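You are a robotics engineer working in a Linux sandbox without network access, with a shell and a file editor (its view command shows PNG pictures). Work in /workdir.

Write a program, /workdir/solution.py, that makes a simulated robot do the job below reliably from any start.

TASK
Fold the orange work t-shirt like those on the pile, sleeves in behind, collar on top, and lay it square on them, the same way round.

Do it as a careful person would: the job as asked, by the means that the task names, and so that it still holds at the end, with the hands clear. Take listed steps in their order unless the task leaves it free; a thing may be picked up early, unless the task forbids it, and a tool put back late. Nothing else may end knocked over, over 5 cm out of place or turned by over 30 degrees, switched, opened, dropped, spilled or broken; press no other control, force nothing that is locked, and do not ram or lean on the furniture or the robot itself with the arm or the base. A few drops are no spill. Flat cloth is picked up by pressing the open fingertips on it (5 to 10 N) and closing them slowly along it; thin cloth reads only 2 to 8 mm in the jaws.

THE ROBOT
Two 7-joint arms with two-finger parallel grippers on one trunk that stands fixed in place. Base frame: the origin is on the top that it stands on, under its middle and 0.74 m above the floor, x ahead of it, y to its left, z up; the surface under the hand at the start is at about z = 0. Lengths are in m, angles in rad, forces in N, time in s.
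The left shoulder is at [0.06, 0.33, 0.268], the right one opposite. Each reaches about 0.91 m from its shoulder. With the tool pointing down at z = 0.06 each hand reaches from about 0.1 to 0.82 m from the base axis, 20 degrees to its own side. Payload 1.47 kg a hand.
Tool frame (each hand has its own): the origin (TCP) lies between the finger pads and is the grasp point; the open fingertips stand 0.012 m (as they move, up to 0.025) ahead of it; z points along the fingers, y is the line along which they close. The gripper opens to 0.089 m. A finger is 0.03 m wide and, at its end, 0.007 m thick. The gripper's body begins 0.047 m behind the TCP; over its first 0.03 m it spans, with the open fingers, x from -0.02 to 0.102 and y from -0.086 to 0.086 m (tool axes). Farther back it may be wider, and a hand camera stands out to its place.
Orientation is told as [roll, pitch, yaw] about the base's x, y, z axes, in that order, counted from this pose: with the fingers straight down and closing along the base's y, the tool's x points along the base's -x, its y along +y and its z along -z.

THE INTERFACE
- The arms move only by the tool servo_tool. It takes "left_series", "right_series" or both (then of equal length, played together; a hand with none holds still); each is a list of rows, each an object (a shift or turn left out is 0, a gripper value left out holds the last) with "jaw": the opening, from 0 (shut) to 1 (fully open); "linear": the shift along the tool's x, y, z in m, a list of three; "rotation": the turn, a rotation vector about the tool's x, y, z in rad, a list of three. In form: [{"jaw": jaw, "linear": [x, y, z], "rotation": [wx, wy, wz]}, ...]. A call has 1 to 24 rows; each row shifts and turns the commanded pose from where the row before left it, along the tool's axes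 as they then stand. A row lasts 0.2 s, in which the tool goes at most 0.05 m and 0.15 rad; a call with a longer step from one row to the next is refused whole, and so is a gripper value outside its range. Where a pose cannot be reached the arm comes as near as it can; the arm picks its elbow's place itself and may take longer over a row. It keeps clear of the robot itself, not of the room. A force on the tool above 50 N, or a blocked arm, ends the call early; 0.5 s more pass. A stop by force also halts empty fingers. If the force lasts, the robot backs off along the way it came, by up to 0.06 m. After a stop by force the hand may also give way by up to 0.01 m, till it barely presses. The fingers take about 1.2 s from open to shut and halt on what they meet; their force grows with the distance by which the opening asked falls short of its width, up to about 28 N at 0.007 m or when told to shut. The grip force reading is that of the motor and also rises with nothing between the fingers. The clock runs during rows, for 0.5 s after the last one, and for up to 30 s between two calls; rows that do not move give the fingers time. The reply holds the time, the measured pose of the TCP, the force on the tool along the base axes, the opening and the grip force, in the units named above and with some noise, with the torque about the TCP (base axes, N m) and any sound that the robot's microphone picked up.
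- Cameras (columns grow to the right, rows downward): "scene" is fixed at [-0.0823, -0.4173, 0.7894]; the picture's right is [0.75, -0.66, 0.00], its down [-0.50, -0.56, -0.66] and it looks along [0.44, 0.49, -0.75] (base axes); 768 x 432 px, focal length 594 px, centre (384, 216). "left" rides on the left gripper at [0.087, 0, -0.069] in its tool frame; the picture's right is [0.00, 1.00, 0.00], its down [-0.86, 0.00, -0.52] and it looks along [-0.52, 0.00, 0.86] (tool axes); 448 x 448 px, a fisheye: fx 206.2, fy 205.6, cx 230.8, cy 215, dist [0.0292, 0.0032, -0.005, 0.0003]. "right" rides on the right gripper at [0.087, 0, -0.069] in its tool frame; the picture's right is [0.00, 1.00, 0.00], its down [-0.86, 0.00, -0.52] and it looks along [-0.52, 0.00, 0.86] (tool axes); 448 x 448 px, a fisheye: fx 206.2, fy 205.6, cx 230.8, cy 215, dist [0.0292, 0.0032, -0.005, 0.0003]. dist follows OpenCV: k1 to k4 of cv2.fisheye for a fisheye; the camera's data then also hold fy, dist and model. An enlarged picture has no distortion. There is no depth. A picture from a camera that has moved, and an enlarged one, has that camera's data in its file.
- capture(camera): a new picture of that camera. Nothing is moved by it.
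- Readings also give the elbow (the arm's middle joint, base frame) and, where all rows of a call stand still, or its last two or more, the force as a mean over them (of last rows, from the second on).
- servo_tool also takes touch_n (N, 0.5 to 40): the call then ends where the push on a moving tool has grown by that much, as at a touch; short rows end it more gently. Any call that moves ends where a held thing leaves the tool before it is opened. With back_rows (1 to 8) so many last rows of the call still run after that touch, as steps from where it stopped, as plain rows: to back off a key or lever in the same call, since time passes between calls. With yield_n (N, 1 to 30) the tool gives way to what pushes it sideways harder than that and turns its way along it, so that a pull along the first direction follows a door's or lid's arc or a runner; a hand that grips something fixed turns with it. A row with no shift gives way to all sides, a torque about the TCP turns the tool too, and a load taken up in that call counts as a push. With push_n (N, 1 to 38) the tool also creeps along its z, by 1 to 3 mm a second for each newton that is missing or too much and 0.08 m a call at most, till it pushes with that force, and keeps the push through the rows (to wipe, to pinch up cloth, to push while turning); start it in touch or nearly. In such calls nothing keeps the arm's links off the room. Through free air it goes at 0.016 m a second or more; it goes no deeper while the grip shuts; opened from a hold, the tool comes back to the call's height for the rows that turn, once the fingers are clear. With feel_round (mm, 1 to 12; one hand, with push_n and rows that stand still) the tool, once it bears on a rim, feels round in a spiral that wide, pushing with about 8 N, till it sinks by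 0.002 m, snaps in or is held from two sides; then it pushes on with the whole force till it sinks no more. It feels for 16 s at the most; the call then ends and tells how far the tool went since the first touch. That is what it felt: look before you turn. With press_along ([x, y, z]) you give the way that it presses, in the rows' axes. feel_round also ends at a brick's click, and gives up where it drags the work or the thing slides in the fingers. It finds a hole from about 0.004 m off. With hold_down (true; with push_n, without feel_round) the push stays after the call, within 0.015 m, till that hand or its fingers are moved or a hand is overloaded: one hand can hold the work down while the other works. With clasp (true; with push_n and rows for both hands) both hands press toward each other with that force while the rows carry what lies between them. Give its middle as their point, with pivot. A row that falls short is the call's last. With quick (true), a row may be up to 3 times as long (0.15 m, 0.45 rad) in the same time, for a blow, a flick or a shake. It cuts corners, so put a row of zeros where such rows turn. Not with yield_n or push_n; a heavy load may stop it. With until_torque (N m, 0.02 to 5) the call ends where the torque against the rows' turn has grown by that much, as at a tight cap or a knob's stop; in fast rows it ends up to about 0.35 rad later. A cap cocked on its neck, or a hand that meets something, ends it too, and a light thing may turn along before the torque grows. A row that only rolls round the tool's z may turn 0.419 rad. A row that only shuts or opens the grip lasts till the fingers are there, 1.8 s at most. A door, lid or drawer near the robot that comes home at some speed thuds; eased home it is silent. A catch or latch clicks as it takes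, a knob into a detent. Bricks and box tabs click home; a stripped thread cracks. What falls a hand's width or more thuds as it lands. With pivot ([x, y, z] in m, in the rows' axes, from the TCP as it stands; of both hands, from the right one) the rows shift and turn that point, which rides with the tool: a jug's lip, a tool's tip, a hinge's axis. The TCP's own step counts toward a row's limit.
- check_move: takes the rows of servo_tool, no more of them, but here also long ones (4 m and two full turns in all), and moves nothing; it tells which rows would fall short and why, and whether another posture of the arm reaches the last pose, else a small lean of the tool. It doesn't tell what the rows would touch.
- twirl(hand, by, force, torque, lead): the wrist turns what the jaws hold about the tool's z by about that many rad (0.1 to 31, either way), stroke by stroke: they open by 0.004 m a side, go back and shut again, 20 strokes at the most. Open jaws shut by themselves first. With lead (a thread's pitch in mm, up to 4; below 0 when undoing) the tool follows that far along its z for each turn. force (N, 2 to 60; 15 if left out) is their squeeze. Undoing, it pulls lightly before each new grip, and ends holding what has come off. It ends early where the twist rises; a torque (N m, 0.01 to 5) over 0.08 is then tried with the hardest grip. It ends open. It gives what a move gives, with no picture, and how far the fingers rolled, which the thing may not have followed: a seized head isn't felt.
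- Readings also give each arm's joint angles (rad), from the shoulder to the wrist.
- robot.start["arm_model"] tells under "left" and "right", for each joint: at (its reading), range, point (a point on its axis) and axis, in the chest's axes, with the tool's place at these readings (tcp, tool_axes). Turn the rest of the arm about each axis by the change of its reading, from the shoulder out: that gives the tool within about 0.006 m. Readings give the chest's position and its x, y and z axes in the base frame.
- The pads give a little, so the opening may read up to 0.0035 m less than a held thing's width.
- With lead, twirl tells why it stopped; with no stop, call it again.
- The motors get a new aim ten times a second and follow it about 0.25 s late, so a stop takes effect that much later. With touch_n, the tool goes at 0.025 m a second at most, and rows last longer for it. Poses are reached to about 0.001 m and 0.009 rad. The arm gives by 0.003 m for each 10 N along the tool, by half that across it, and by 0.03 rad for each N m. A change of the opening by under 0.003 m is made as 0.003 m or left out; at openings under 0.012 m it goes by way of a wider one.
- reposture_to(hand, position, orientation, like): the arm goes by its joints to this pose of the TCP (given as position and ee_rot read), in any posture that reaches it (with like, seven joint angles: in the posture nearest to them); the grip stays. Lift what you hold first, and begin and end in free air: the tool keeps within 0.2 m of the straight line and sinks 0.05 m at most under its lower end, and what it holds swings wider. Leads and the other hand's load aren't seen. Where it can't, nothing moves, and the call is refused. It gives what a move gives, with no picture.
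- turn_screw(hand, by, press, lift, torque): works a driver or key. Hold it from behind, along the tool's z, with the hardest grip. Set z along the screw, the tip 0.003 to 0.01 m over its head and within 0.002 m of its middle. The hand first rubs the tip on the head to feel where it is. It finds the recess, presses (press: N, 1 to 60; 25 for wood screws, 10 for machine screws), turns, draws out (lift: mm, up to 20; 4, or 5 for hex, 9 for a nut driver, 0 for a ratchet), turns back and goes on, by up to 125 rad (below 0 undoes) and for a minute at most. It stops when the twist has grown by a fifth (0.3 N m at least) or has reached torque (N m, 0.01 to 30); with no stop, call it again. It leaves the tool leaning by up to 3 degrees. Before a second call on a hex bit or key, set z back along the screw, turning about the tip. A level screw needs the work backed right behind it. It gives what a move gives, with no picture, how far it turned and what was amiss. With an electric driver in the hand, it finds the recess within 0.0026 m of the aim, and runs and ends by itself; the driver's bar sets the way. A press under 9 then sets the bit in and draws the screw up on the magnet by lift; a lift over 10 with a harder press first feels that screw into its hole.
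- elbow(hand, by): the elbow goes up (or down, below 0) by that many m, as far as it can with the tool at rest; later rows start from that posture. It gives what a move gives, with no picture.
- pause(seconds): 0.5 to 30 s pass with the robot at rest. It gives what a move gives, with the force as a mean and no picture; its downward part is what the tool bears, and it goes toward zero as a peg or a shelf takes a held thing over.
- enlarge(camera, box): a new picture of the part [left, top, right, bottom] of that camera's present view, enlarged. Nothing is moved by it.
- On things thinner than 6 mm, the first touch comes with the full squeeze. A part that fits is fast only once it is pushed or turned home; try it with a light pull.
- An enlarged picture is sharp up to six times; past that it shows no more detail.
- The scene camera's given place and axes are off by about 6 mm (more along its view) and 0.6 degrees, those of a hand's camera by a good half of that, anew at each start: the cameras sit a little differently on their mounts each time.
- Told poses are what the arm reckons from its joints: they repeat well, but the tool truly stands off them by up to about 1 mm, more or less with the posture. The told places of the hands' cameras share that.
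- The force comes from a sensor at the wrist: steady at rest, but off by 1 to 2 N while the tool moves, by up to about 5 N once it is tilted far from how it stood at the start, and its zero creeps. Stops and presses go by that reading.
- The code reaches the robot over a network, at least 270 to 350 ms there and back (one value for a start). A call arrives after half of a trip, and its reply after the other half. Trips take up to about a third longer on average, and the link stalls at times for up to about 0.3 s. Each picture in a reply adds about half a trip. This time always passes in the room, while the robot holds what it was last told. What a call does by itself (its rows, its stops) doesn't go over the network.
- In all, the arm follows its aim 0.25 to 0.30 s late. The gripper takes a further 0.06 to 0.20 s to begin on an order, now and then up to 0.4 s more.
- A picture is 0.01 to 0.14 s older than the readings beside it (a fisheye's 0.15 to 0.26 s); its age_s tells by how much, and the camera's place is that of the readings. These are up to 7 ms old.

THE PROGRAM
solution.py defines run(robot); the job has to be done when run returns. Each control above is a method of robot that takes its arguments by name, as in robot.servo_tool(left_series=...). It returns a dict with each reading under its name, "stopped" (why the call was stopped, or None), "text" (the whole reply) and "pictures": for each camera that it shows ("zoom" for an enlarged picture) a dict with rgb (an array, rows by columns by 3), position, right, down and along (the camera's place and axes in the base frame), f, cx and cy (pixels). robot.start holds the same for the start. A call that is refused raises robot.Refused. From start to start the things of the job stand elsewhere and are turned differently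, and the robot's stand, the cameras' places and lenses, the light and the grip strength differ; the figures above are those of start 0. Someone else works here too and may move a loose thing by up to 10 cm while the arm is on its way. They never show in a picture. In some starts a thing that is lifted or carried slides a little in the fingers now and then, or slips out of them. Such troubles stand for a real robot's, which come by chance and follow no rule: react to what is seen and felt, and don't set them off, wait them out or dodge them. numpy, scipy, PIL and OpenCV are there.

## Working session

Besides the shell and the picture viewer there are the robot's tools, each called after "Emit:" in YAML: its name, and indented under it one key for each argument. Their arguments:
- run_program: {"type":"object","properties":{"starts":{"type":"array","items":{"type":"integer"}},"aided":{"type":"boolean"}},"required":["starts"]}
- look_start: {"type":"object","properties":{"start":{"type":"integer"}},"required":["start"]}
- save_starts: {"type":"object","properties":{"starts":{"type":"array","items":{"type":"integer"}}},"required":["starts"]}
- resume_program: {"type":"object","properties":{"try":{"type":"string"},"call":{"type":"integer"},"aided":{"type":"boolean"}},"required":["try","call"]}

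Start 0 reads:
time: 0.0
left_position: [0.4596, 0.0546, 0.259]
left_ee_rot: [0.0, 0.0, -0.002]
left_force: [0.0, 0.0, 0.0]
left_wrist_torque: [0.0, 0.0, 0.0]
left_width: 0.0887
left_grip_force: 0.1
left_joint angles: [0.508, 0.033, 0.096, 1.913, -0.003, 1.196, -2.536]
left_elbow: [0.1119, 0.295, 0.5591]
right_position: [0.3751, -0.2703, 0.3276]
right_ee_rot: [0.0, 0.0, 0.0]
right_force: [0.0, 0.0, 0.0]
right_wrist_torque: [0.0, 0.0, 0.0]
right_width: 0.0887
right_grip_force: 0.1
right_joint angles: [1.26, -0.81, -0.709, 2.22, -0.49, 1.592, -2.426]
right_elbow: [0.0362, -0.516, 0.499]
chest position: [-0.0, 0.0, 0.268]
chest axes: [[1.0, -0.0004, 0.0], [0.0004, 1.0, 0.0], [0.0, 0.0, 1.0]]
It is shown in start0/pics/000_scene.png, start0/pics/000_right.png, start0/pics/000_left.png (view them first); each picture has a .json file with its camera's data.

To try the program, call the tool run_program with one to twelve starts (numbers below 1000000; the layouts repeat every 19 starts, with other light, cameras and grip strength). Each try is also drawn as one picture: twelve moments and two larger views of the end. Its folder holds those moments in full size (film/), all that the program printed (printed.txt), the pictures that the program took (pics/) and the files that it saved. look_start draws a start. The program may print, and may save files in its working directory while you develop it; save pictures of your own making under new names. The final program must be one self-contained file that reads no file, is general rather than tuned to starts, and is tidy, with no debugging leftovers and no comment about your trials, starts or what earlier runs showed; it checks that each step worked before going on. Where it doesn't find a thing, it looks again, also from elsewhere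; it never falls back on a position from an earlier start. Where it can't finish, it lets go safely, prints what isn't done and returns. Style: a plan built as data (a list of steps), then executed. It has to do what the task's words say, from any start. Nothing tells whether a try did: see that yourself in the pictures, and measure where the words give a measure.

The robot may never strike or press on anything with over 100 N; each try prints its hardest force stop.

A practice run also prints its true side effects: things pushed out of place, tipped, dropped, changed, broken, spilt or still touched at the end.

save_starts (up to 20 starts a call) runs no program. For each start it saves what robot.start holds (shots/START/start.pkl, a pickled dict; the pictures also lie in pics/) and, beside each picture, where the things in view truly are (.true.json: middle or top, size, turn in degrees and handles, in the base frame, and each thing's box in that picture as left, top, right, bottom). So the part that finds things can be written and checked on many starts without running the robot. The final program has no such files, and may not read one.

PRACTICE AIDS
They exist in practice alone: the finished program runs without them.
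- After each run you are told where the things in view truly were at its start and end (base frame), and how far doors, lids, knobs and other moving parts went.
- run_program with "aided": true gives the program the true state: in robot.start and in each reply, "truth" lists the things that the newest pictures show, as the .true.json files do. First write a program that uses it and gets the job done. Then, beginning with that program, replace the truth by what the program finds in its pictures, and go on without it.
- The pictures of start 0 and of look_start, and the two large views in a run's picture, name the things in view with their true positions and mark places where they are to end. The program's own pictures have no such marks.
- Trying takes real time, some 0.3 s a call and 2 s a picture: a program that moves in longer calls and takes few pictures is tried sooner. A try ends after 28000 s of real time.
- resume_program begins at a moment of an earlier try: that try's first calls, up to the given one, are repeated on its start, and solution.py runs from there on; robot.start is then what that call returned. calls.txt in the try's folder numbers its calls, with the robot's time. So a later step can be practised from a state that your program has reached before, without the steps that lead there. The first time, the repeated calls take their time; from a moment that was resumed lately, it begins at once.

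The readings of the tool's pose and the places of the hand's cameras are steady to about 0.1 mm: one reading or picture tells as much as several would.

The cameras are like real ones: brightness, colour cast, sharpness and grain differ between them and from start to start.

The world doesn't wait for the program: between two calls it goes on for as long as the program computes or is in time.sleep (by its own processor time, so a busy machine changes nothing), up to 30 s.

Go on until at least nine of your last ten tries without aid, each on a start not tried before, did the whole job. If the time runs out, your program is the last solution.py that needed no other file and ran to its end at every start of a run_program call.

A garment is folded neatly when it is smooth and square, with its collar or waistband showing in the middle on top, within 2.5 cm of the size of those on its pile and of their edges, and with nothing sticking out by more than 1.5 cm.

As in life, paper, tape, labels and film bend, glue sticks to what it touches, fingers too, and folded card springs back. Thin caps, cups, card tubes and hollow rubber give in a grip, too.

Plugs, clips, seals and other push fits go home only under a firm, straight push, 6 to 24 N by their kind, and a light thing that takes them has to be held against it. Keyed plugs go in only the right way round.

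```bash
cd /workdir; ls -laR . | head -50; cat start0/pics/*.json; nproc; free -g; python3 -c "import cv2, scipy, numpy; print(cv2.__version__, scipy.__version__, numpy.__version__)"
```

```text
.:
total 16
drwxr-xr-x  4 agent agent 4096 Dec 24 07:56 .
drwxr-xr-x 22 root  root  4096 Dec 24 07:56 ..
drwxr-xr-x  2 agent agent 4096 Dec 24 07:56 pics
drwxr-xr-x  3 agent agent 4096 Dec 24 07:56 start0

./pics:
total 8
drwxr-xr-x 2 agent agent 4096 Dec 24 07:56 .
drwxr-xr-x 4 agent agent 4096 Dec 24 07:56 ..

./start0:
total 12
drwxr-xr-x 3 agent agent 4096 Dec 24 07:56 .
drwxr-xr-x 4 agent agent 4096 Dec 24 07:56 ..
drwxr-xr-x 2 agent agent 4096 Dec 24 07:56 pics

./start0/pics:
total 860
drwxr-xr-x 2 agent agent   4096 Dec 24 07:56 .
drwxr-xr-x 3 agent agent   4096 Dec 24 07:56 ..
-rw-r--r-- 1 agent agent    270 Jan  1  1970 000_left.json
-rw-r--r-- 1 agent agent 202741 Jan  1  1970 000_left.png
-rw-r--r-- 1 agent agent    268 Jan  1  1970 000_right.json
-rw-r--r-- 1 agent agent 217876 Jan  1  1970 000_right.png
-rw-r--r-- 1 agent agent    200 Jan  1  1970 000_scene.json
-rw-r--r-- 1 agent agent 432211 Jan  1  1970 000_scene.png
{"position": [0.3725, 0.0546, 0.3288], "right": [0.0013, 1.0, 0.0005], "down": [0.8555, -0.0014, 0.5177], "along": [0.5177, -0.0002, -0.8555], "f": 206.2, "cx": 230.8, "cy": 215.0, "fy": 205.6, "dist": [0.0292, 0.0032, -0.005, 0.0003], "model": "fisheye", "age_s": 0.19}{"position": [0.2874, -0.2703, 0.3965], "right": [0.0007, 1.0, 0.0005], "down": [0.8552, -0.0009, 0.5182], "along": [0.5182, 0.0, -0.8552], "f": 206.2, "cx": 230.8, "cy": 215.0, "fy": 205.6, "dist": [0.0292, 0.0032, -0.005, 0.0003], "model": "fisheye", "age_s": 0.242}{"position": [-0.0823, -0.4173, 0.7894], "right": [0.7476, -0.6642, 0.0], "down": [-0.4994, -0.5621, -0.6593], "along":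 [0.4379, 0.4929, -0.7519], "f": 593.5, "cx": 384.0, "cy": 216.0, "age_s": 0.024}2
               total        used        free      shared  buff/cache   available
Mem:               3           0           3           0           0           3
Swap:              0           0           0
4.12.0 1.16.1 2.3.5
```

View /workdir/start0/pics/000_scene.png

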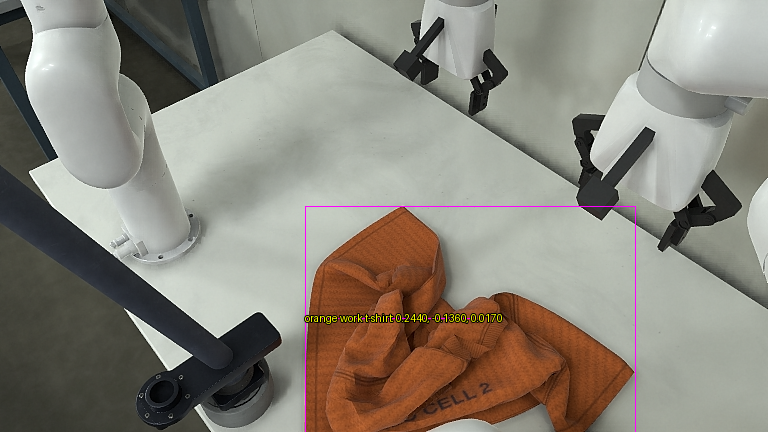

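View /workdir/start0/pics/000_right.png

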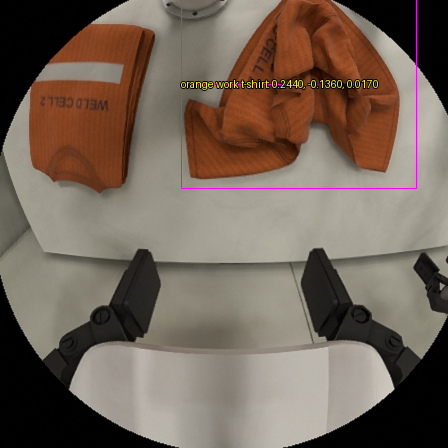

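View /workdir/start0/pics/000_left.png

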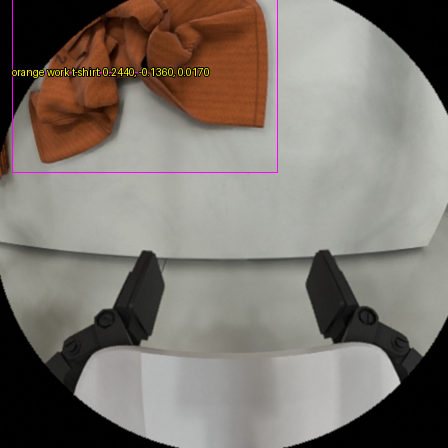

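Emit:
save_starts:
  starts: [0,1,2,3,4,5,6,7,8,9,10,11,12,13,14,15,16,17,18]

```text
shots/0: start.pkl, pics/000_scene.true.json, pics/000_right.true.json, pics/000_left.true.json
shots/1: start.pkl, pics/000_scene.true.json, pics/000_right.true.json, pics/000_left.true.json
shots/2: start.pkl, pics/000_scene.true.json, pics/000_right.true.json, pics/000_left.true.json
shots/3: start.pkl, pics/000_scene.true.json, pics/000_right.true.json, pics/000_left.true.json
shots/4: start.pkl, pics/000_scene.true.json, pics/000_right.true.json, pics/000_left.true.json
shots/5: start.pkl, pics/000_scene.true.json, pics/000_right.true.json, pics/000_left.true.json
shots/6: start.pkl, pics/000_scene.true.json, pics/000_right.true.json, pics/000_left.true.json
shots/7: start.pkl, pics/000_scene.true.json, pics/000_right.true.json, pics/000_left.true.json
shots/8: start.pkl, pics/000_scene.true.json, pics/000_right.true.json, pics/000_left.true.json
shots/9: start.pkl, pics/000_scene.true.json, pics/000_right.true.json, pics/000_left.true.json
shots/10: start.pkl, pics/000_scene.true.json, pics/000_right.true.json, pics/000_left.true.json
shots/11: start.pkl, pics/000_scene.true.json, pics/000_right.true.json, pics/000_left.true.json
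shots/12: start.pkl, pics/000_scene.true.json, pics/000_right.true.json, pics/000_left.true.json
shots/13: start.pkl, pics/000_scene.true.json, pics/000_right.true.json, pics/000_left.true.json
shots/14: start.pkl, pics/000_scene.true.json, pics/000_right.true.json, pics/000_left.true.json
shots/15: start.pkl, pics/000_scene.true.json, pics/000_right.true.json, pics/000_left.true.json
shots/16: start.pkl, pics/000_scene.true.json, pics/000_right.true.json, pics/000_left.true.json
shots/17: start.pkl, pics/000_scene.true.json, pics/000_right.true.json, pics/000_left.true.json
shots/18: start.pkl, pics/000_scene.true.json, pics/000_right.true.json, pics/000_left.true.json
```

Emit:
look_start:
  start: 1

```text
time: 0.0
left_position: [0.3844, -0.0742, 0.335]
left_ee_rot: [0.0, 0.0, 0.0]
left_force: [0.0, 0.0, 0.0]
left_wrist_torque: [0.0, 0.0, 0.0]
left_width: 0.0888
left_grip_force: 0.1
left_joint angles: [0.843, 0.14, 0.056, 1.566, -0.009, 1.438, -2.241]
left_elbow: [0.1189, 0.2591, 0.551]
right_position: [0.4036, -0.4508, 0.3299]
right_ee_rot: [0.0, 0.0, 0.0]
right_force: [0.0, 0.0, 0.0]
right_wrist_torque: [0.0, 0.0, 0.0]
right_width: 0.0888
right_grip_force: 0.1
right_joint angles: [-1.101, -0.492, 0.593, 2.122, 0.269, 1.442, 2.541]
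right_elbow: [0.0412, -0.2278, 0.5472]
chest position: [0.0001, 0.0, 0.268]
chest axes: [[1.0, 0.0, 0.0], [0.0, 1.0, 0.0], [0.0, 0.0, 1.0]]
pictures: runs/002_start1/pics/000_scene.png, runs/002_start1/pics/000_right.png, runs/002_start1/pics/000_left.png
```

```bash
cd /workdir; cat shots/0/pics/*.true.json; echo; python3 -c "
import pickle
s=pickle.load(open('shots/0/start.pkl','rb'))
for k,v in s.items():
    if k=='pictures':
        for c,p in v.items(): print(c,{a:(b if a!='rgb' else b.shape) for a,b in p.items()})
    else: print(k,repr(v))
"
for i in $(seq 0 18); do echo $i; cat shots/$i/pics/000_scene.true.json; echo; done
mkdir -p tmp; python3 -c "
from PIL import Image, ImageDraw
for g in range(4):
    W=Image.new('RGB',(768+432*2,432*5))
    for j in range(5):
        i=g*5+j
        if i>18: break
        W.paste(Image.open(f'shots/{i}/pics/000_scene.png'),(0,432*j))
        W.paste(Image.open(f'shots/{i}/pics/000_right.png').resize((432,432)),(768,432*j))
        W.paste(Image.open(f'shots/{i}/pics/000_left.png').resize((432,432)),(768+432,432*j))
        ImageDraw.Draw(W).text((5,432*j+5),str(i),fill=(255,255,0))
    W.save(f'tmp/g{g}.jpg',quality=90)
"
```

```text
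{"time_s": 0.0, "things": [{"name": "orange work t-shirt", "centre": [0.244, -0.136, 0.017], "corners": [[0.017, -0.131, 0.002], [0.437, -0.352, 0.002], [0.412, 0.103, 0.002], [0.156, 0.042, 0.005]], "top_z": 0.075, "own_corners": [[0.412, 0.103, 0.002], [0.017, -0.131, 0.002], [0.442, -0.325, 0.002], [0.253, -0.057, 0.07]], "lies_open": 0.35, "neck": [0.286, -0.182, 0.04], "box": [12, -25, 277, 172]}]}{"time_s": 0.0, "things": [{"name": "orange work t-shirt", "centre": [0.244, -0.136, 0.017], "corners": [[0.017, -0.131, 0.002], [0.437, -0.352, 0.002], [0.412, 0.103, 0.002], [0.156, 0.042, 0.005]], "top_z": 0.075, "own_corners": [[0.412, 0.103, 0.002], [0.017, -0.131, 0.002], [0.442, -0.325, 0.002], [0.253, -0.057, 0.07]], "lies_open": 0.35, "neck": [0.286, -0.182, 0.04], "box": [181, -25, 416, 188]}]}{"time_s": 0.0, "things": [{"name": "orange work t-shirt", "centre": [0.244, -0.136, 0.017], "corners": [[0.017, -0.131, 0.002], [0.437, -0.352, 0.002], [0.412, 0.103, 0.002], [0.156, 0.042, 0.005]], "top_z": 0.075, "own_corners": [[0.412, 0.103, 0.002], [0.017, -0.131, 0.002], [0.442, -0.325, 0.002], [0.253, -0.057, 0.07]], "lies_open": 0.35, "neck": [0.286, -0.182, 0.04], "box": [305, 206, 635, 432]}]}
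stopped None
text 'time: 0.0\nleft_position: [0.4596, 0.0546, 0.259]\nleft_ee_rot: [0.0, 0.0, -0.002]\nleft_force: [0.0, 0.0, 0.0]\nleft_wrist_torque: [0.0, 0.0, 0.0]\nleft_width: 0.0887\nleft_grip_force: 0.1\nleft_joint angles: [0.508, 0.033, 0.096, 1.913, -0.003, 1.196, -2.536]\nleft_elbow: [0.1119, 0.295, 0.5591]\nright_position: [0.3751, -0.2703, 0.3276]\nright_ee_rot: [0.0, 0.0, 0.0]\nright_force: [0.0, 0.0, 0.0]\nright_wrist_torque: [0.0, 0.0, 0.0]\nright_width: 0.0887\nright_grip_force: 0.1\nright_joint angles: [1.26, -0.81, -0.709, 2.22, -0.49, 1.592, -2.426]\nright_elbow: [0.0362, -0.516, 0.499]\nchest position: [-0.0, 0.0, 0.268]\nchest axes: [[1.0, -0.0004, 0.0], [0.0004, 1.0, 0.0], [0.0, 0.0, 1.0]]'
time 0.0
left_position [0.4596, 0.0546, 0.259]
left_ee_rot [0.0, 0.0, -0.002]
left_force [0.0, 0.0, 0.0]
left_wrist_torque [0.0, 0.0, 0.0]
left_width 0.0887
left_grip_force 0.1
left_joint angles [0.508, 0.033, 0.096, 1.913, -0.003, 1.196, -2.536]
left_elbow [0.1119, 0.295, 0.5591]
right_position [0.3751, -0.2703, 0.3276]
right_ee_rot [0.0, 0.0, 0.0]
right_force [0.0, 0.0, 0.0]
right_wrist_torque [0.0, 0.0, 0.0]
right_width 0.0887
right_grip_force 0.1
right_joint angles [1.26, -0.81, -0.709, 2.22, -0.49, 1.592, -2.426]
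right_elbow [0.0362, -0.516, 0.499]
chest position [-0.0, 0.0, 0.268]
chest axes [[1.0, -0.0004, 0.0], [0.0004, 1.0, 0.0], [0.0, 0.0, 1.0]]
scene {'position': array([-0.0823, -0.4173,  0.7894]), 'right': array([ 0.7476, -0.6642,  0.    ]), 'down': array([-0.4994, -0.5621, -0.6593]), 'along': array([ 0.4379,  0.4929, -0.7519]), 'f': 593.5, 'cx': 384.0, 'cy': 216.0, 'age_s': 0.024, 'rgb': (432, 768, 3)}
right {'position': array([ 0.2874, -0.2703,  0.3965]), 'right': array([7.e-04, 1.e+00, 5.e-04]), 'down': array([ 0.8552, -0.0009,  0.5182]), 'along': array([ 0.5182,  0.    , -0.8552]), 'f': 206.2, 'cx': 230.8, 'cy': 215.0, 'fy': 205.6, 'dist': array([ 0.0292,  0.0032, -0.005 ,  0.0003]), 'model': 'fisheye', 'age_s': 0.242, 'rgb': (448, 448, 3)}
left {'position': array([0.3725, 0.0546, 0.3288]), 'right': array([1.3e-03, 1.0e+00, 5.0e-04]), 'down': array([ 0.8555, -0.0014,  0.5177]), 'along': array([ 5.177e-01, -2.000e-04, -8.555e-01]), 'f': 206.2, 'cx': 230.8, 'cy': 215.0, 'fy': 205.6, 'dist': array([ 0.0292,  0.0032, -0.005 ,  0.0003]), 'model': 'fisheye', 'age_s': 0.19, 'rgb': (448, 448, 3)}
arm_model {'left': {'at': [0.50789, 0.03264, 0.09669, 1.91306, -0.00332, 1.1959, -2.53649], 'range': [[-3.05433, 3.05433], [-2.02458, 2.05949], [-3.05433, 3.05433], [-0.05236, 3.15905], [-3.05433, 3.05433], [-1.65806, 3.10669], [-3.05433, 3.05433]], 'point': [[0.06, 0.33, 0.0], [0.06, 0.33, 0.0], [0.0684, 0.3253, 0.2929], [0.1115, 0.2955, 0.2912], [0.397, 0.0981, 0.2379], [0.397, 0.0981, 0.2379], [0.4595, 0.0548, 0.1409]], 'axis': [[0.0, 0.0, -1.0], [0.4864, 0.8737, 0.0], [-0.0286, 0.0159, -0.9995], [0.5684, 0.8227, -0.0032], [-0.765, 0.5299, 0.3661], [0.5694, 0.8221, 0.0], [0.0, 0.0001, 1.0]], 'slides': [False, False, False, False, False, False, False], 'tcp': [0.4595, 0.0548, -0.0089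], 'tool_axes': [[-1.0, 0.0007, 0.0], [0.0007, 1.0, -0.0001], [0.0, -0.0001, -1.0]]}, 'right': {'at': [1.26083, -0.80931, -0.70913, 2.21988, -0.49114, 1.59087, -2.42601], 'range': [[-3.05433, 3.05433], [-2.02458, 2.05949], [-3.05433, 3.05433], [-0.05236, 3.15905], [-3.05433, 3.05433], [-1.65806, 3.10669], [-3.05433, 3.05433]], 'point': [[0.06, -0.33, 0.0], [0.06, -0.33, 0.0], [-0.0047, -0.532, 0.2022], [0.0362, -0.5162, 0.231], [0.3176, -0.3202, 0.3064], [0.3176, -0.3202, 0.3064], [0.3751, -0.2703, 0.2095]], 'axis': [[0.0, 0.0, 1.0], [-0.9523, 0.3051, 0.0], [-0.2208, -0.6893, 0.69], [-0.5857, 0.6594, 0.4713], [0.7548, 0.6557, 0.0206], [-0.6558, 0.7549, -0.0003], [0.0006, 0.0002, -1.0]], 'slides': [False, False, False, False, False, False, False], 'tcp': [0.3752, -0.2703, 0.0597], 'tool_axes': [[-1.0, 0.0003, -0.0006], [0.0003, 1.0, 0.0002], [0.0006, 0.0002, -1.0]]}}
0
{"time_s": 0.0, "things": [{"name": "orange work t-shirt", "centre": [0.244, -0.136, 0.017], "corners": [[0.017, -0.131, 0.002], [0.437, -0.352, 0.002], [0.412, 0.103, 0.002], [0.156, 0.042, 0.005]], "top_z": 0.075, "own_corners": [[0.412, 0.103, 0.002], [0.017, -0.131, 0.002], [0.442, -0.325, 0.002], [0.253, -0.057, 0.07]], "lies_open": 0.35, "neck": [0.286, -0.182, 0.04], "box": [305, 206, 635, 432]}]}
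1
{"time_s": 0.0, "things": [{"name": "orange work t-shirt", "centre": [0.242, -0.158, 0.017], "corners": [[0.016, -0.139, 0.002], [0.42, -0.386, 0.002], [0.425, 0.069, 0.002], [0.156, 0.015, 0.005]], "top_z": 0.075, "own_corners": [[0.425, 0.069, 0.002], [0.016, -0.139, 0.002], [0.428, -0.36, 0.002], [0.256, -0.08, 0.07]], "lies_open": 0.35, "neck": [0.281, -0.207, 0.04], "box": [127, 254, 442, 432]}, {"name": "folded orange t-shirt", "centre": [0.258, -0.683, 0.029], "size": [0.286, 0.372, 0.02], "yaw": -94.0, "tilt": 0, "foot_top_z": [0.02, 0.039], "box": [110, 102, 299, 203]}, {"name": "folded orange t-shirt", "centre": [0.263, -0.685, 0.009], "size": [0.286, 0.372, 0.02], "yaw": -97.0, "tilt": 0, "foot_top_z": [-0.004, 0.022], "box": [128, 113, 302, 213]}]}
2
{"time_s": 0.0, "things": [{"name": "orange work t-shirt", "centre": [0.257, -0.159, 0.017], "corners": [[0.033, -0.191, 0.002], [0.482, -0.341, 0.002], [0.384, 0.104, 0.002], [0.142, 0.002, 0.005]], "top_z": 0.075, "own_corners": [[0.384, 0.104, 0.002], [0.033, -0.191, 0.002], [0.483, -0.314, 0.002], [0.253, -0.079, 0.07]], "lies_open": 0.35, "neck": [0.306, -0.198, 0.04], "box": [82, 271, 418, 432]}, {"name": "folded orange t-shirt", "centre": [0.212, -0.626, 0.029], "size": [0.286, 0.372, 0.02], "yaw": -95.0, "tilt": 0, "foot_top_z": [0.02, 0.039], "box": [93, 139, 302, 234]}, {"name": "folded orange t-shirt", "centre": [0.217, -0.629, 0.009], "size": [0.286, 0.372, 0.02], "yaw": -98.0, "tilt": 0, "foot_top_z": [-0.004, 0.022], "box": [101, 194, 306, 246]}]}
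3
{"time_s": 0.0, "things": [{"name": "orange work t-shirt", "centre": [0.227, -0.158, 0.017], "corners": [[0.345, -0.422, 0.002], [0.46, 0.019, 0.002], [0.198, 0.038, 0.005], [0.013, -0.084, 0.002]], "top_z": 0.075, "own_corners": [[0.46, 0.019, 0.002], [0.013, -0.084, 0.002], [0.359, -0.398, 0.002], [0.26, -0.085, 0.07]], "lies_open": 0.35, "neck": [0.253, -0.215, 0.04], "box": [164, 227, 400, 432]}, {"name": "folded orange t-shirt", "centre": [0.208, -0.585, 0.029], "size": [0.286, 0.372, 0.02], "yaw": -95.0, "tilt": 0, "foot_top_z": [0.02, 0.039]}, {"name": "folded orange t-shirt", "centre": [0.213, -0.588, 0.009], "size": [0.286, 0.372, 0.02], "yaw": -97.0, "tilt": 0, "foot_top_z": [-0.004, 0.022]}]}
4
{"time_s": 0.0, "things": [{"name": "orange work t-shirt", "centre": [0.234, -0.158, 0.017], "corners": [[0.011, -0.198, 0.002], [0.466, -0.332, 0.002], [0.352, 0.109, 0.002], [0.106, -0.013, 0.005]], "top_z": 0.075, "own_corners": [[0.352, 0.109, 0.002], [0.011, -0.198, 0.002], [0.466, -0.305, 0.002], [0.227, -0.079, 0.07]], "lies_open": 0.35, "neck": [0.284, -0.196, 0.04], "box": [207, 247, 484, 402]}, {"name": "folded orange t-shirt", "centre": [0.304, -0.689, 0.029], "size": [0.286, 0.372, 0.02], "yaw": -82.0, "tilt": 0, "foot_top_z": [0.02, 0.039]}, {"name": "folded orange t-shirt", "centre": [0.307, -0.677, 0.009], "size": [0.286, 0.372, 0.02], "yaw": -84.0, "tilt": 0, "foot_top_z": [-0.004, 0.022]}]}
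5
{"time_s": 0.0, "things": [{"name": "orange work t-shirt", "centre": [0.246, -0.171, 0.017], "corners": [[0.02, -0.194, 0.002], [0.464, -0.361, 0.002], [0.383, 0.087, 0.002], [0.145, 0.006, 0.005]], "top_z": 0.075, "own_corners": [[0.383, 0.087, 0.002], [0.02, -0.194, 0.002], [0.466, -0.334, 0.002], [0.245, -0.091, 0.07]], "lies_open": 0.35, "neck": [0.293, -0.212, 0.04], "box": [78, 269, 438, 432]}, {"name": "folded orange t-shirt", "centre": [0.307, -0.7, 0.029], "size": [0.286, 0.372, 0.02], "yaw": -91.0, "tilt": 0, "foot_top_z": [0.02, 0.039], "box": [9, 148, 225, 261]}, {"name": "folded orange t-shirt", "centre": [0.312, -0.698, 0.009], "size": [0.286, 0.372, 0.02], "yaw": -94.0, "tilt": 0, "foot_top_z": [-0.004, 0.022], "box": [17, 198, 230, 270]}]}
6
{"time_s": 0.0, "things": [{"name": "orange work t-shirt", "centre": [0.247, -0.148, 0.017], "corners": [[0.033, -0.224, 0.002], [0.503, -0.283, 0.002], [0.32, 0.134, 0.002], [0.097, -0.026, 0.005]], "top_z": 0.075, "own_corners": [[0.32, 0.134, 0.002], [0.033, -0.224, 0.002], [0.499, -0.256, 0.002], [0.228, -0.071, 0.07]], "lies_open": 0.35, "neck": [0.302, -0.177, 0.04], "box": [339, 184, 552, 410]}, {"name": "folded orange t-shirt", "centre": [0.212, -0.672, 0.029], "size": [0.286, 0.372, 0.02], "yaw": -74.0, "tilt": 0, "foot_top_z": [0.02, 0.039]}, {"name": "folded orange t-shirt", "centre": [0.213, -0.666, 0.009], "size": [0.286, 0.372, 0.02], "yaw": -77.0, "tilt": 0, "foot_top_z": [-0.004, 0.022]}]}
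7
{"time_s": 0.0, "things": [{"name": "orange work t-shirt", "centre": [0.192, -0.135, 0.017], "corners": [[-0.031, -0.174, 0.002], [0.423, -0.309, 0.002], [0.311, 0.132, 0.002], [0.065, 0.011, 0.005]], "top_z": 0.075, "own_corners": [[0.311, 0.132, 0.002], [-0.031, -0.174, 0.002], [0.423, -0.282, 0.002], [0.186, -0.055, 0.07]], "lies_open": 0.35, "neck": [0.242, -0.172, 0.04], "box": [118, 264, 340, 432]}, {"name": "folded orange t-shirt", "centre": [0.229, -0.594, 0.029], "size": [0.286, 0.372, 0.02], "yaw": -82.0, "tilt": 0, "foot_top_z": [0.02, 0.039], "box": [465, 270, 718, 422]}, {"name": "folded orange t-shirt", "centre": [0.231, -0.582, 0.009], "size": [0.286, 0.372, 0.02], "yaw": -85.0, "tilt": 0, "foot_top_z": [-0.004, 0.022], "box": [464, 285, 707, 432]}]}
8
{"time_s": 0.0, "things": [{"name": "orange work t-shirt", "centre": [0.237, -0.145, 0.017], "corners": [[0.013, -0.178, 0.002], [0.463, -0.326, 0.002], [0.363, 0.118, 0.002], [0.128, 0.027, 0.005]], "top_z": 0.075, "own_corners": [[0.363, 0.118, 0.002], [0.013, -0.178, 0.002], [0.464, -0.298, 0.002], [0.233, -0.065, 0.07]], "lies_open": 0.35, "neck": [0.286, -0.184, 0.04], "box": [311, 215, 586, 432]}]}
9
{"time_s": 0.0, "things": [{"name": "orange work t-shirt", "centre": [0.23, -0.151, 0.017], "corners": [[0.007, -0.188, 0.002], [0.459, -0.327, 0.002], [0.351, 0.115, 0.002], [0.097, -0.016, 0.005]], "top_z": 0.075, "own_corners": [[0.351, 0.115, 0.002], [0.007, -0.188, 0.002], [0.46, -0.3, 0.002], [0.224, -0.071, 0.07]], "lies_open": 0.35, "neck": [0.28, -0.189, 0.04], "box": [215, 281, 439, 432]}, {"name": "folded orange t-shirt", "centre": [0.264, -0.691, 0.029], "size": [0.286, 0.372, 0.02], "yaw": -84.0, "tilt": 0, "foot_top_z": [0.02, 0.039], "box": [633, 307, 768, 432]}, {"name": "folded orange t-shirt",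 "centre": [0.267, -0.681, 0.009], "size": [0.286, 0.372, 0.02], "yaw": -86.0, "tilt": 0, "foot_top_z": [-0.004, 0.022], "box": [631, 320, 673, 432]}]}
10
{"time_s": 0.0, "things": [{"name": "orange work t-shirt", "centre": [0.233, -0.147, 0.017], "corners": [[0.009, -0.183, 0.002], [0.462, -0.324, 0.002], [0.355, 0.118, 0.002], [0.1, -0.012, 0.005]], "top_z": 0.075, "own_corners": [[0.355, 0.118, 0.002], [0.009, -0.183, 0.002], [0.462, -0.297, 0.002], [0.228, -0.067, 0.07]], "lies_open": 0.35, "neck": [0.283, -0.185, 0.04], "box": [198, 249, 466, 394]}, {"name": "folded orange t-shirt", "centre": [0.166, -0.571, 0.029], "size": [0.286, 0.372, 0.02], "yaw": -92.0, "tilt": 0, "foot_top_z": [0.02, 0.039], "box": [364, 418, 431, 432]}, {"name": "folded orange t-shirt", "centre": [0.171, -0.57, 0.009], "size": [0.286, 0.372, 0.02], "yaw": -95.0, "tilt": 0, "foot_top_z": [-0.004, 0.022]}]}
11
{"time_s": 0.0, "things": [{"name": "orange work t-shirt", "centre": [0.217, -0.156, 0.017], "corners": [[0.364, -0.406, 0.002], [0.43, 0.044, 0.002], [0.178, 0.044, 0.005], [-0.003, -0.107, 0.002]], "top_z": 0.075, "own_corners": [[0.43, 0.044, 0.002], [-0.003, -0.107, 0.002], [0.374, -0.381, 0.002], [0.242, -0.08, 0.07]], "lies_open": 0.35, "neck": [0.249, -0.21, 0.04], "box": [208, 215, 515, 432]}, {"name": "folded orange t-shirt", "centre": [0.184, -0.664, 0.029], "size": [0.286, 0.372, 0.02], "yaw": -97.0, "tilt": 0, "foot_top_z": [0.02, 0.039], "box": [595, 283, 768, 432]}, {"name": "folded orange t-shirt", "centre": [0.188, -0.664, 0.009], "size": [0.286, 0.372, 0.02], "yaw": -100.0, "tilt": 0, "foot_top_z": [-0.004, 0.022], "box": [583, 294, 607, 432]}]}
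12
{"time_s": 0.0, "things": [{"name": "orange work t-shirt", "centre": [0.254, -0.155, 0.017], "corners": [[0.04, -0.229, 0.002], [0.51, -0.29, 0.002], [0.328, 0.128, 0.002], [0.104, -0.032, 0.005]], "top_z": 0.075, "own_corners": [[0.328, 0.128, 0.002], [0.04, -0.229, 0.002], [0.506, -0.263, 0.002], [0.235, -0.077, 0.07]], "lies_open": 0.35, "neck": [0.309, -0.184, 0.04], "box": [85, 272, 502, 432]}, {"name": "folded orange t-shirt", "centre": [0.285, -0.665, 0.029], "size": [0.286, 0.372, 0.02], "yaw": -99.0, "tilt": 0, "foot_top_z": [0.02, 0.039], "box": [32, 165, 180, 264]}, {"name": "folded orange t-shirt", "centre": [0.29, -0.663, 0.009], "size": [0.286, 0.372, 0.02], "yaw": -101.0, "tilt": 0, "foot_top_z": [-0.004, 0.022], "box": [47, 215, 248, 274]}]}
13
{"time_s": 0.0, "things": [{"name": "orange work t-shirt", "centre": [0.231, -0.15, 0.017], "corners": [[0.008, -0.188, 0.002], [0.462, -0.325, 0.002], [0.35, 0.117, 0.002], [0.104, -0.004, 0.005]], "top_z": 0.075, "own_corners": [[0.35, 0.117, 0.002], [0.008, -0.188, 0.002], [0.462, -0.298, 0.002], [0.225, -0.07, 0.07]], "lies_open": 0.35, "neck": [0.281, -0.187, 0.04], "box": [214, 242, 505, 432]}, {"name": "folded orange t-shirt", "centre": [0.298, -0.676, 0.029], "size": [0.286, 0.372, 0.02], "yaw": -108.0, "tilt": 0, "foot_top_z": [0.02, 0.039], "box": [218, 44, 418, 165]}, {"name": "folded orange t-shirt", "centre": [0.301, -0.664, 0.009], "size": [0.286, 0.372, 0.02], "yaw": -111.0, "tilt": 0, "foot_top_z": [-0.004, 0.022], "box": [223, 134, 391, 177]}]}
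14
{"time_s": 0.0, "things": [{"name": "orange work t-shirt", "centre": [0.212, -0.154, 0.017], "corners": [[-0.014, -0.157, 0.002], [0.412, -0.364, 0.002], [0.372, 0.09, 0.002], [0.11, 0.01, 0.005]], "top_z": 0.075, "own_corners": [[0.372, 0.09, 0.002], [-0.014, -0.157, 0.002], [0.416, -0.337, 0.002], [0.218, -0.075, 0.07]], "lies_open": 0.35, "neck": [0.255, -0.199, 0.04], "box": [184, 223, 448, 427]}, {"name": "folded orange t-shirt", "centre": [0.246, -0.62, 0.029], "size": [0.286, 0.372, 0.02], "yaw": -85.0, "tilt": 0, "foot_top_z": [0.02, 0.039]}, {"name": "folded orange t-shirt", "centre": [0.249, -0.611, 0.009], "size": [0.286, 0.372, 0.02], "yaw": -87.0, "tilt": 0, "foot_top_z": [-0.004, 0.022]}]}
15
{"time_s": 0.0, "things": [{"name": "orange work t-shirt", "centre": [0.256, -0.183, 0.017], "corners": [[0.029, -0.18, 0.002], [0.45, -0.398, 0.002], [0.422, 0.057, 0.002], [0.167, -0.006, 0.005]], "top_z": 0.075, "own_corners": [[0.422, 0.057, 0.002], [0.029, -0.18, 0.002], [0.455, -0.371, 0.002], [0.264, -0.104, 0.07]], "lies_open": 0.35, "neck": [0.298, -0.229, 0.04], "box": [88, 251, 410, 432]}, {"name": "folded orange t-shirt", "centre": [0.265, -0.651, 0.029], "size": [0.286, 0.372, 0.02], "yaw": -86.0, "tilt": 0, "foot_top_z": [0.02, 0.039], "box": [136, 97, 280, 207]}, {"name": "folded orange t-shirt", "centre": [0.268, -0.643, 0.009], "size": [0.286, 0.372, 0.02], "yaw": -88.0, "tilt": 0, "foot_top_z": [-0.004, 0.022], "box": [156, 158, 285, 217]}]}
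16
{"time_s": 0.0, "things": [{"name": "orange work t-shirt", "centre": [0.246, -0.125, 0.017], "corners": [[0.415, -0.36, 0.002], [0.438, 0.095, 0.002], [0.177, 0.061, 0.005], [0.021, -0.096, 0.002]], "top_z": 0.075, "own_corners": [[0.438, 0.095, 0.002], [0.021, -0.096, 0.002], [0.423, -0.334, 0.002], [0.263, -0.047, 0.07]], "lies_open": 0.35, "neck": [0.282, -0.175, 0.04], "box": [254, 227, 463, 354]}, {"name": "folded orange t-shirt", "centre": [0.312, -0.628, 0.029], "size": [0.286, 0.372, 0.02], "yaw": -82.0, "tilt": 0, "foot_top_z": [0.02, 0.039], "box": [510, 260, 661, 386]}, {"name": "folded orange t-shirt", "centre": [0.314, -0.616, 0.009], "size": [0.286, 0.372, 0.02], "yaw": -85.0, "tilt": 0, "foot_top_z": [-0.004, 0.022], "box": [502, 270, 651, 397]}]}
17
{"time_s": 0.0, "things": [{"name": "orange work t-shirt", "centre": [0.234, -0.155, 0.017], "corners": [[0.402, -0.39, 0.002], [0.426, 0.065, 0.002], [0.166, 0.031, 0.005], [0.009, -0.126, 0.002]], "top_z": 0.075, "own_corners": [[0.426, 0.065, 0.002], [0.009, -0.126, 0.002], [0.411, -0.364, 0.002], [0.251, -0.077, 0.07]], "lies_open": 0.35, "neck": [0.27, -0.205, 0.04], "box": [187, 239, 451, 432]}, {"name": "folded orange t-shirt", "centre": [0.27, -0.658, 0.029], "size": [0.286, 0.372, 0.02], "yaw": -67.0, "tilt": 0, "foot_top_z": [0.02, 0.039]}, {"name": "folded orange t-shirt", "centre": [0.269, -0.66, 0.009], "size": [0.286, 0.372, 0.02], "yaw": -70.0, "tilt": 0, "foot_top_z": [-0.004, 0.022]}]}
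18
{"time_s": 0.0, "things": [{"name": "orange work t-shirt", "centre": [0.218, -0.139, 0.017], "corners": [[-0.008, -0.146, 0.002], [0.422, -0.345, 0.002], [0.374, 0.108, 0.002], [0.121, 0.034, 0.005]], "top_z": 0.075, "own_corners": [[0.374, 0.108, 0.002], [-0.008, -0.146, 0.002], [0.426, -0.318, 0.002], [0.223, -0.06, 0.07]], "lies_open": 0.35, "neck": [0.262, -0.183, 0.04], "box": [289, 241, 473, 432]}, {"name": "folded orange t-shirt", "centre": [0.204, -0.596, 0.029], "size": [0.286, 0.372, 0.02], "yaw": -92.0, "tilt": 0, "foot_top_z": [0.02, 0.039]}, {"name": "folded orange t-shirt", "centre": [0.21, -0.596, 0.009], "size": [0.286, 0.372, 0.02], "yaw": -95.0, "tilt": 0, "foot_top_z": [-0.004, 0.022]}]}
```

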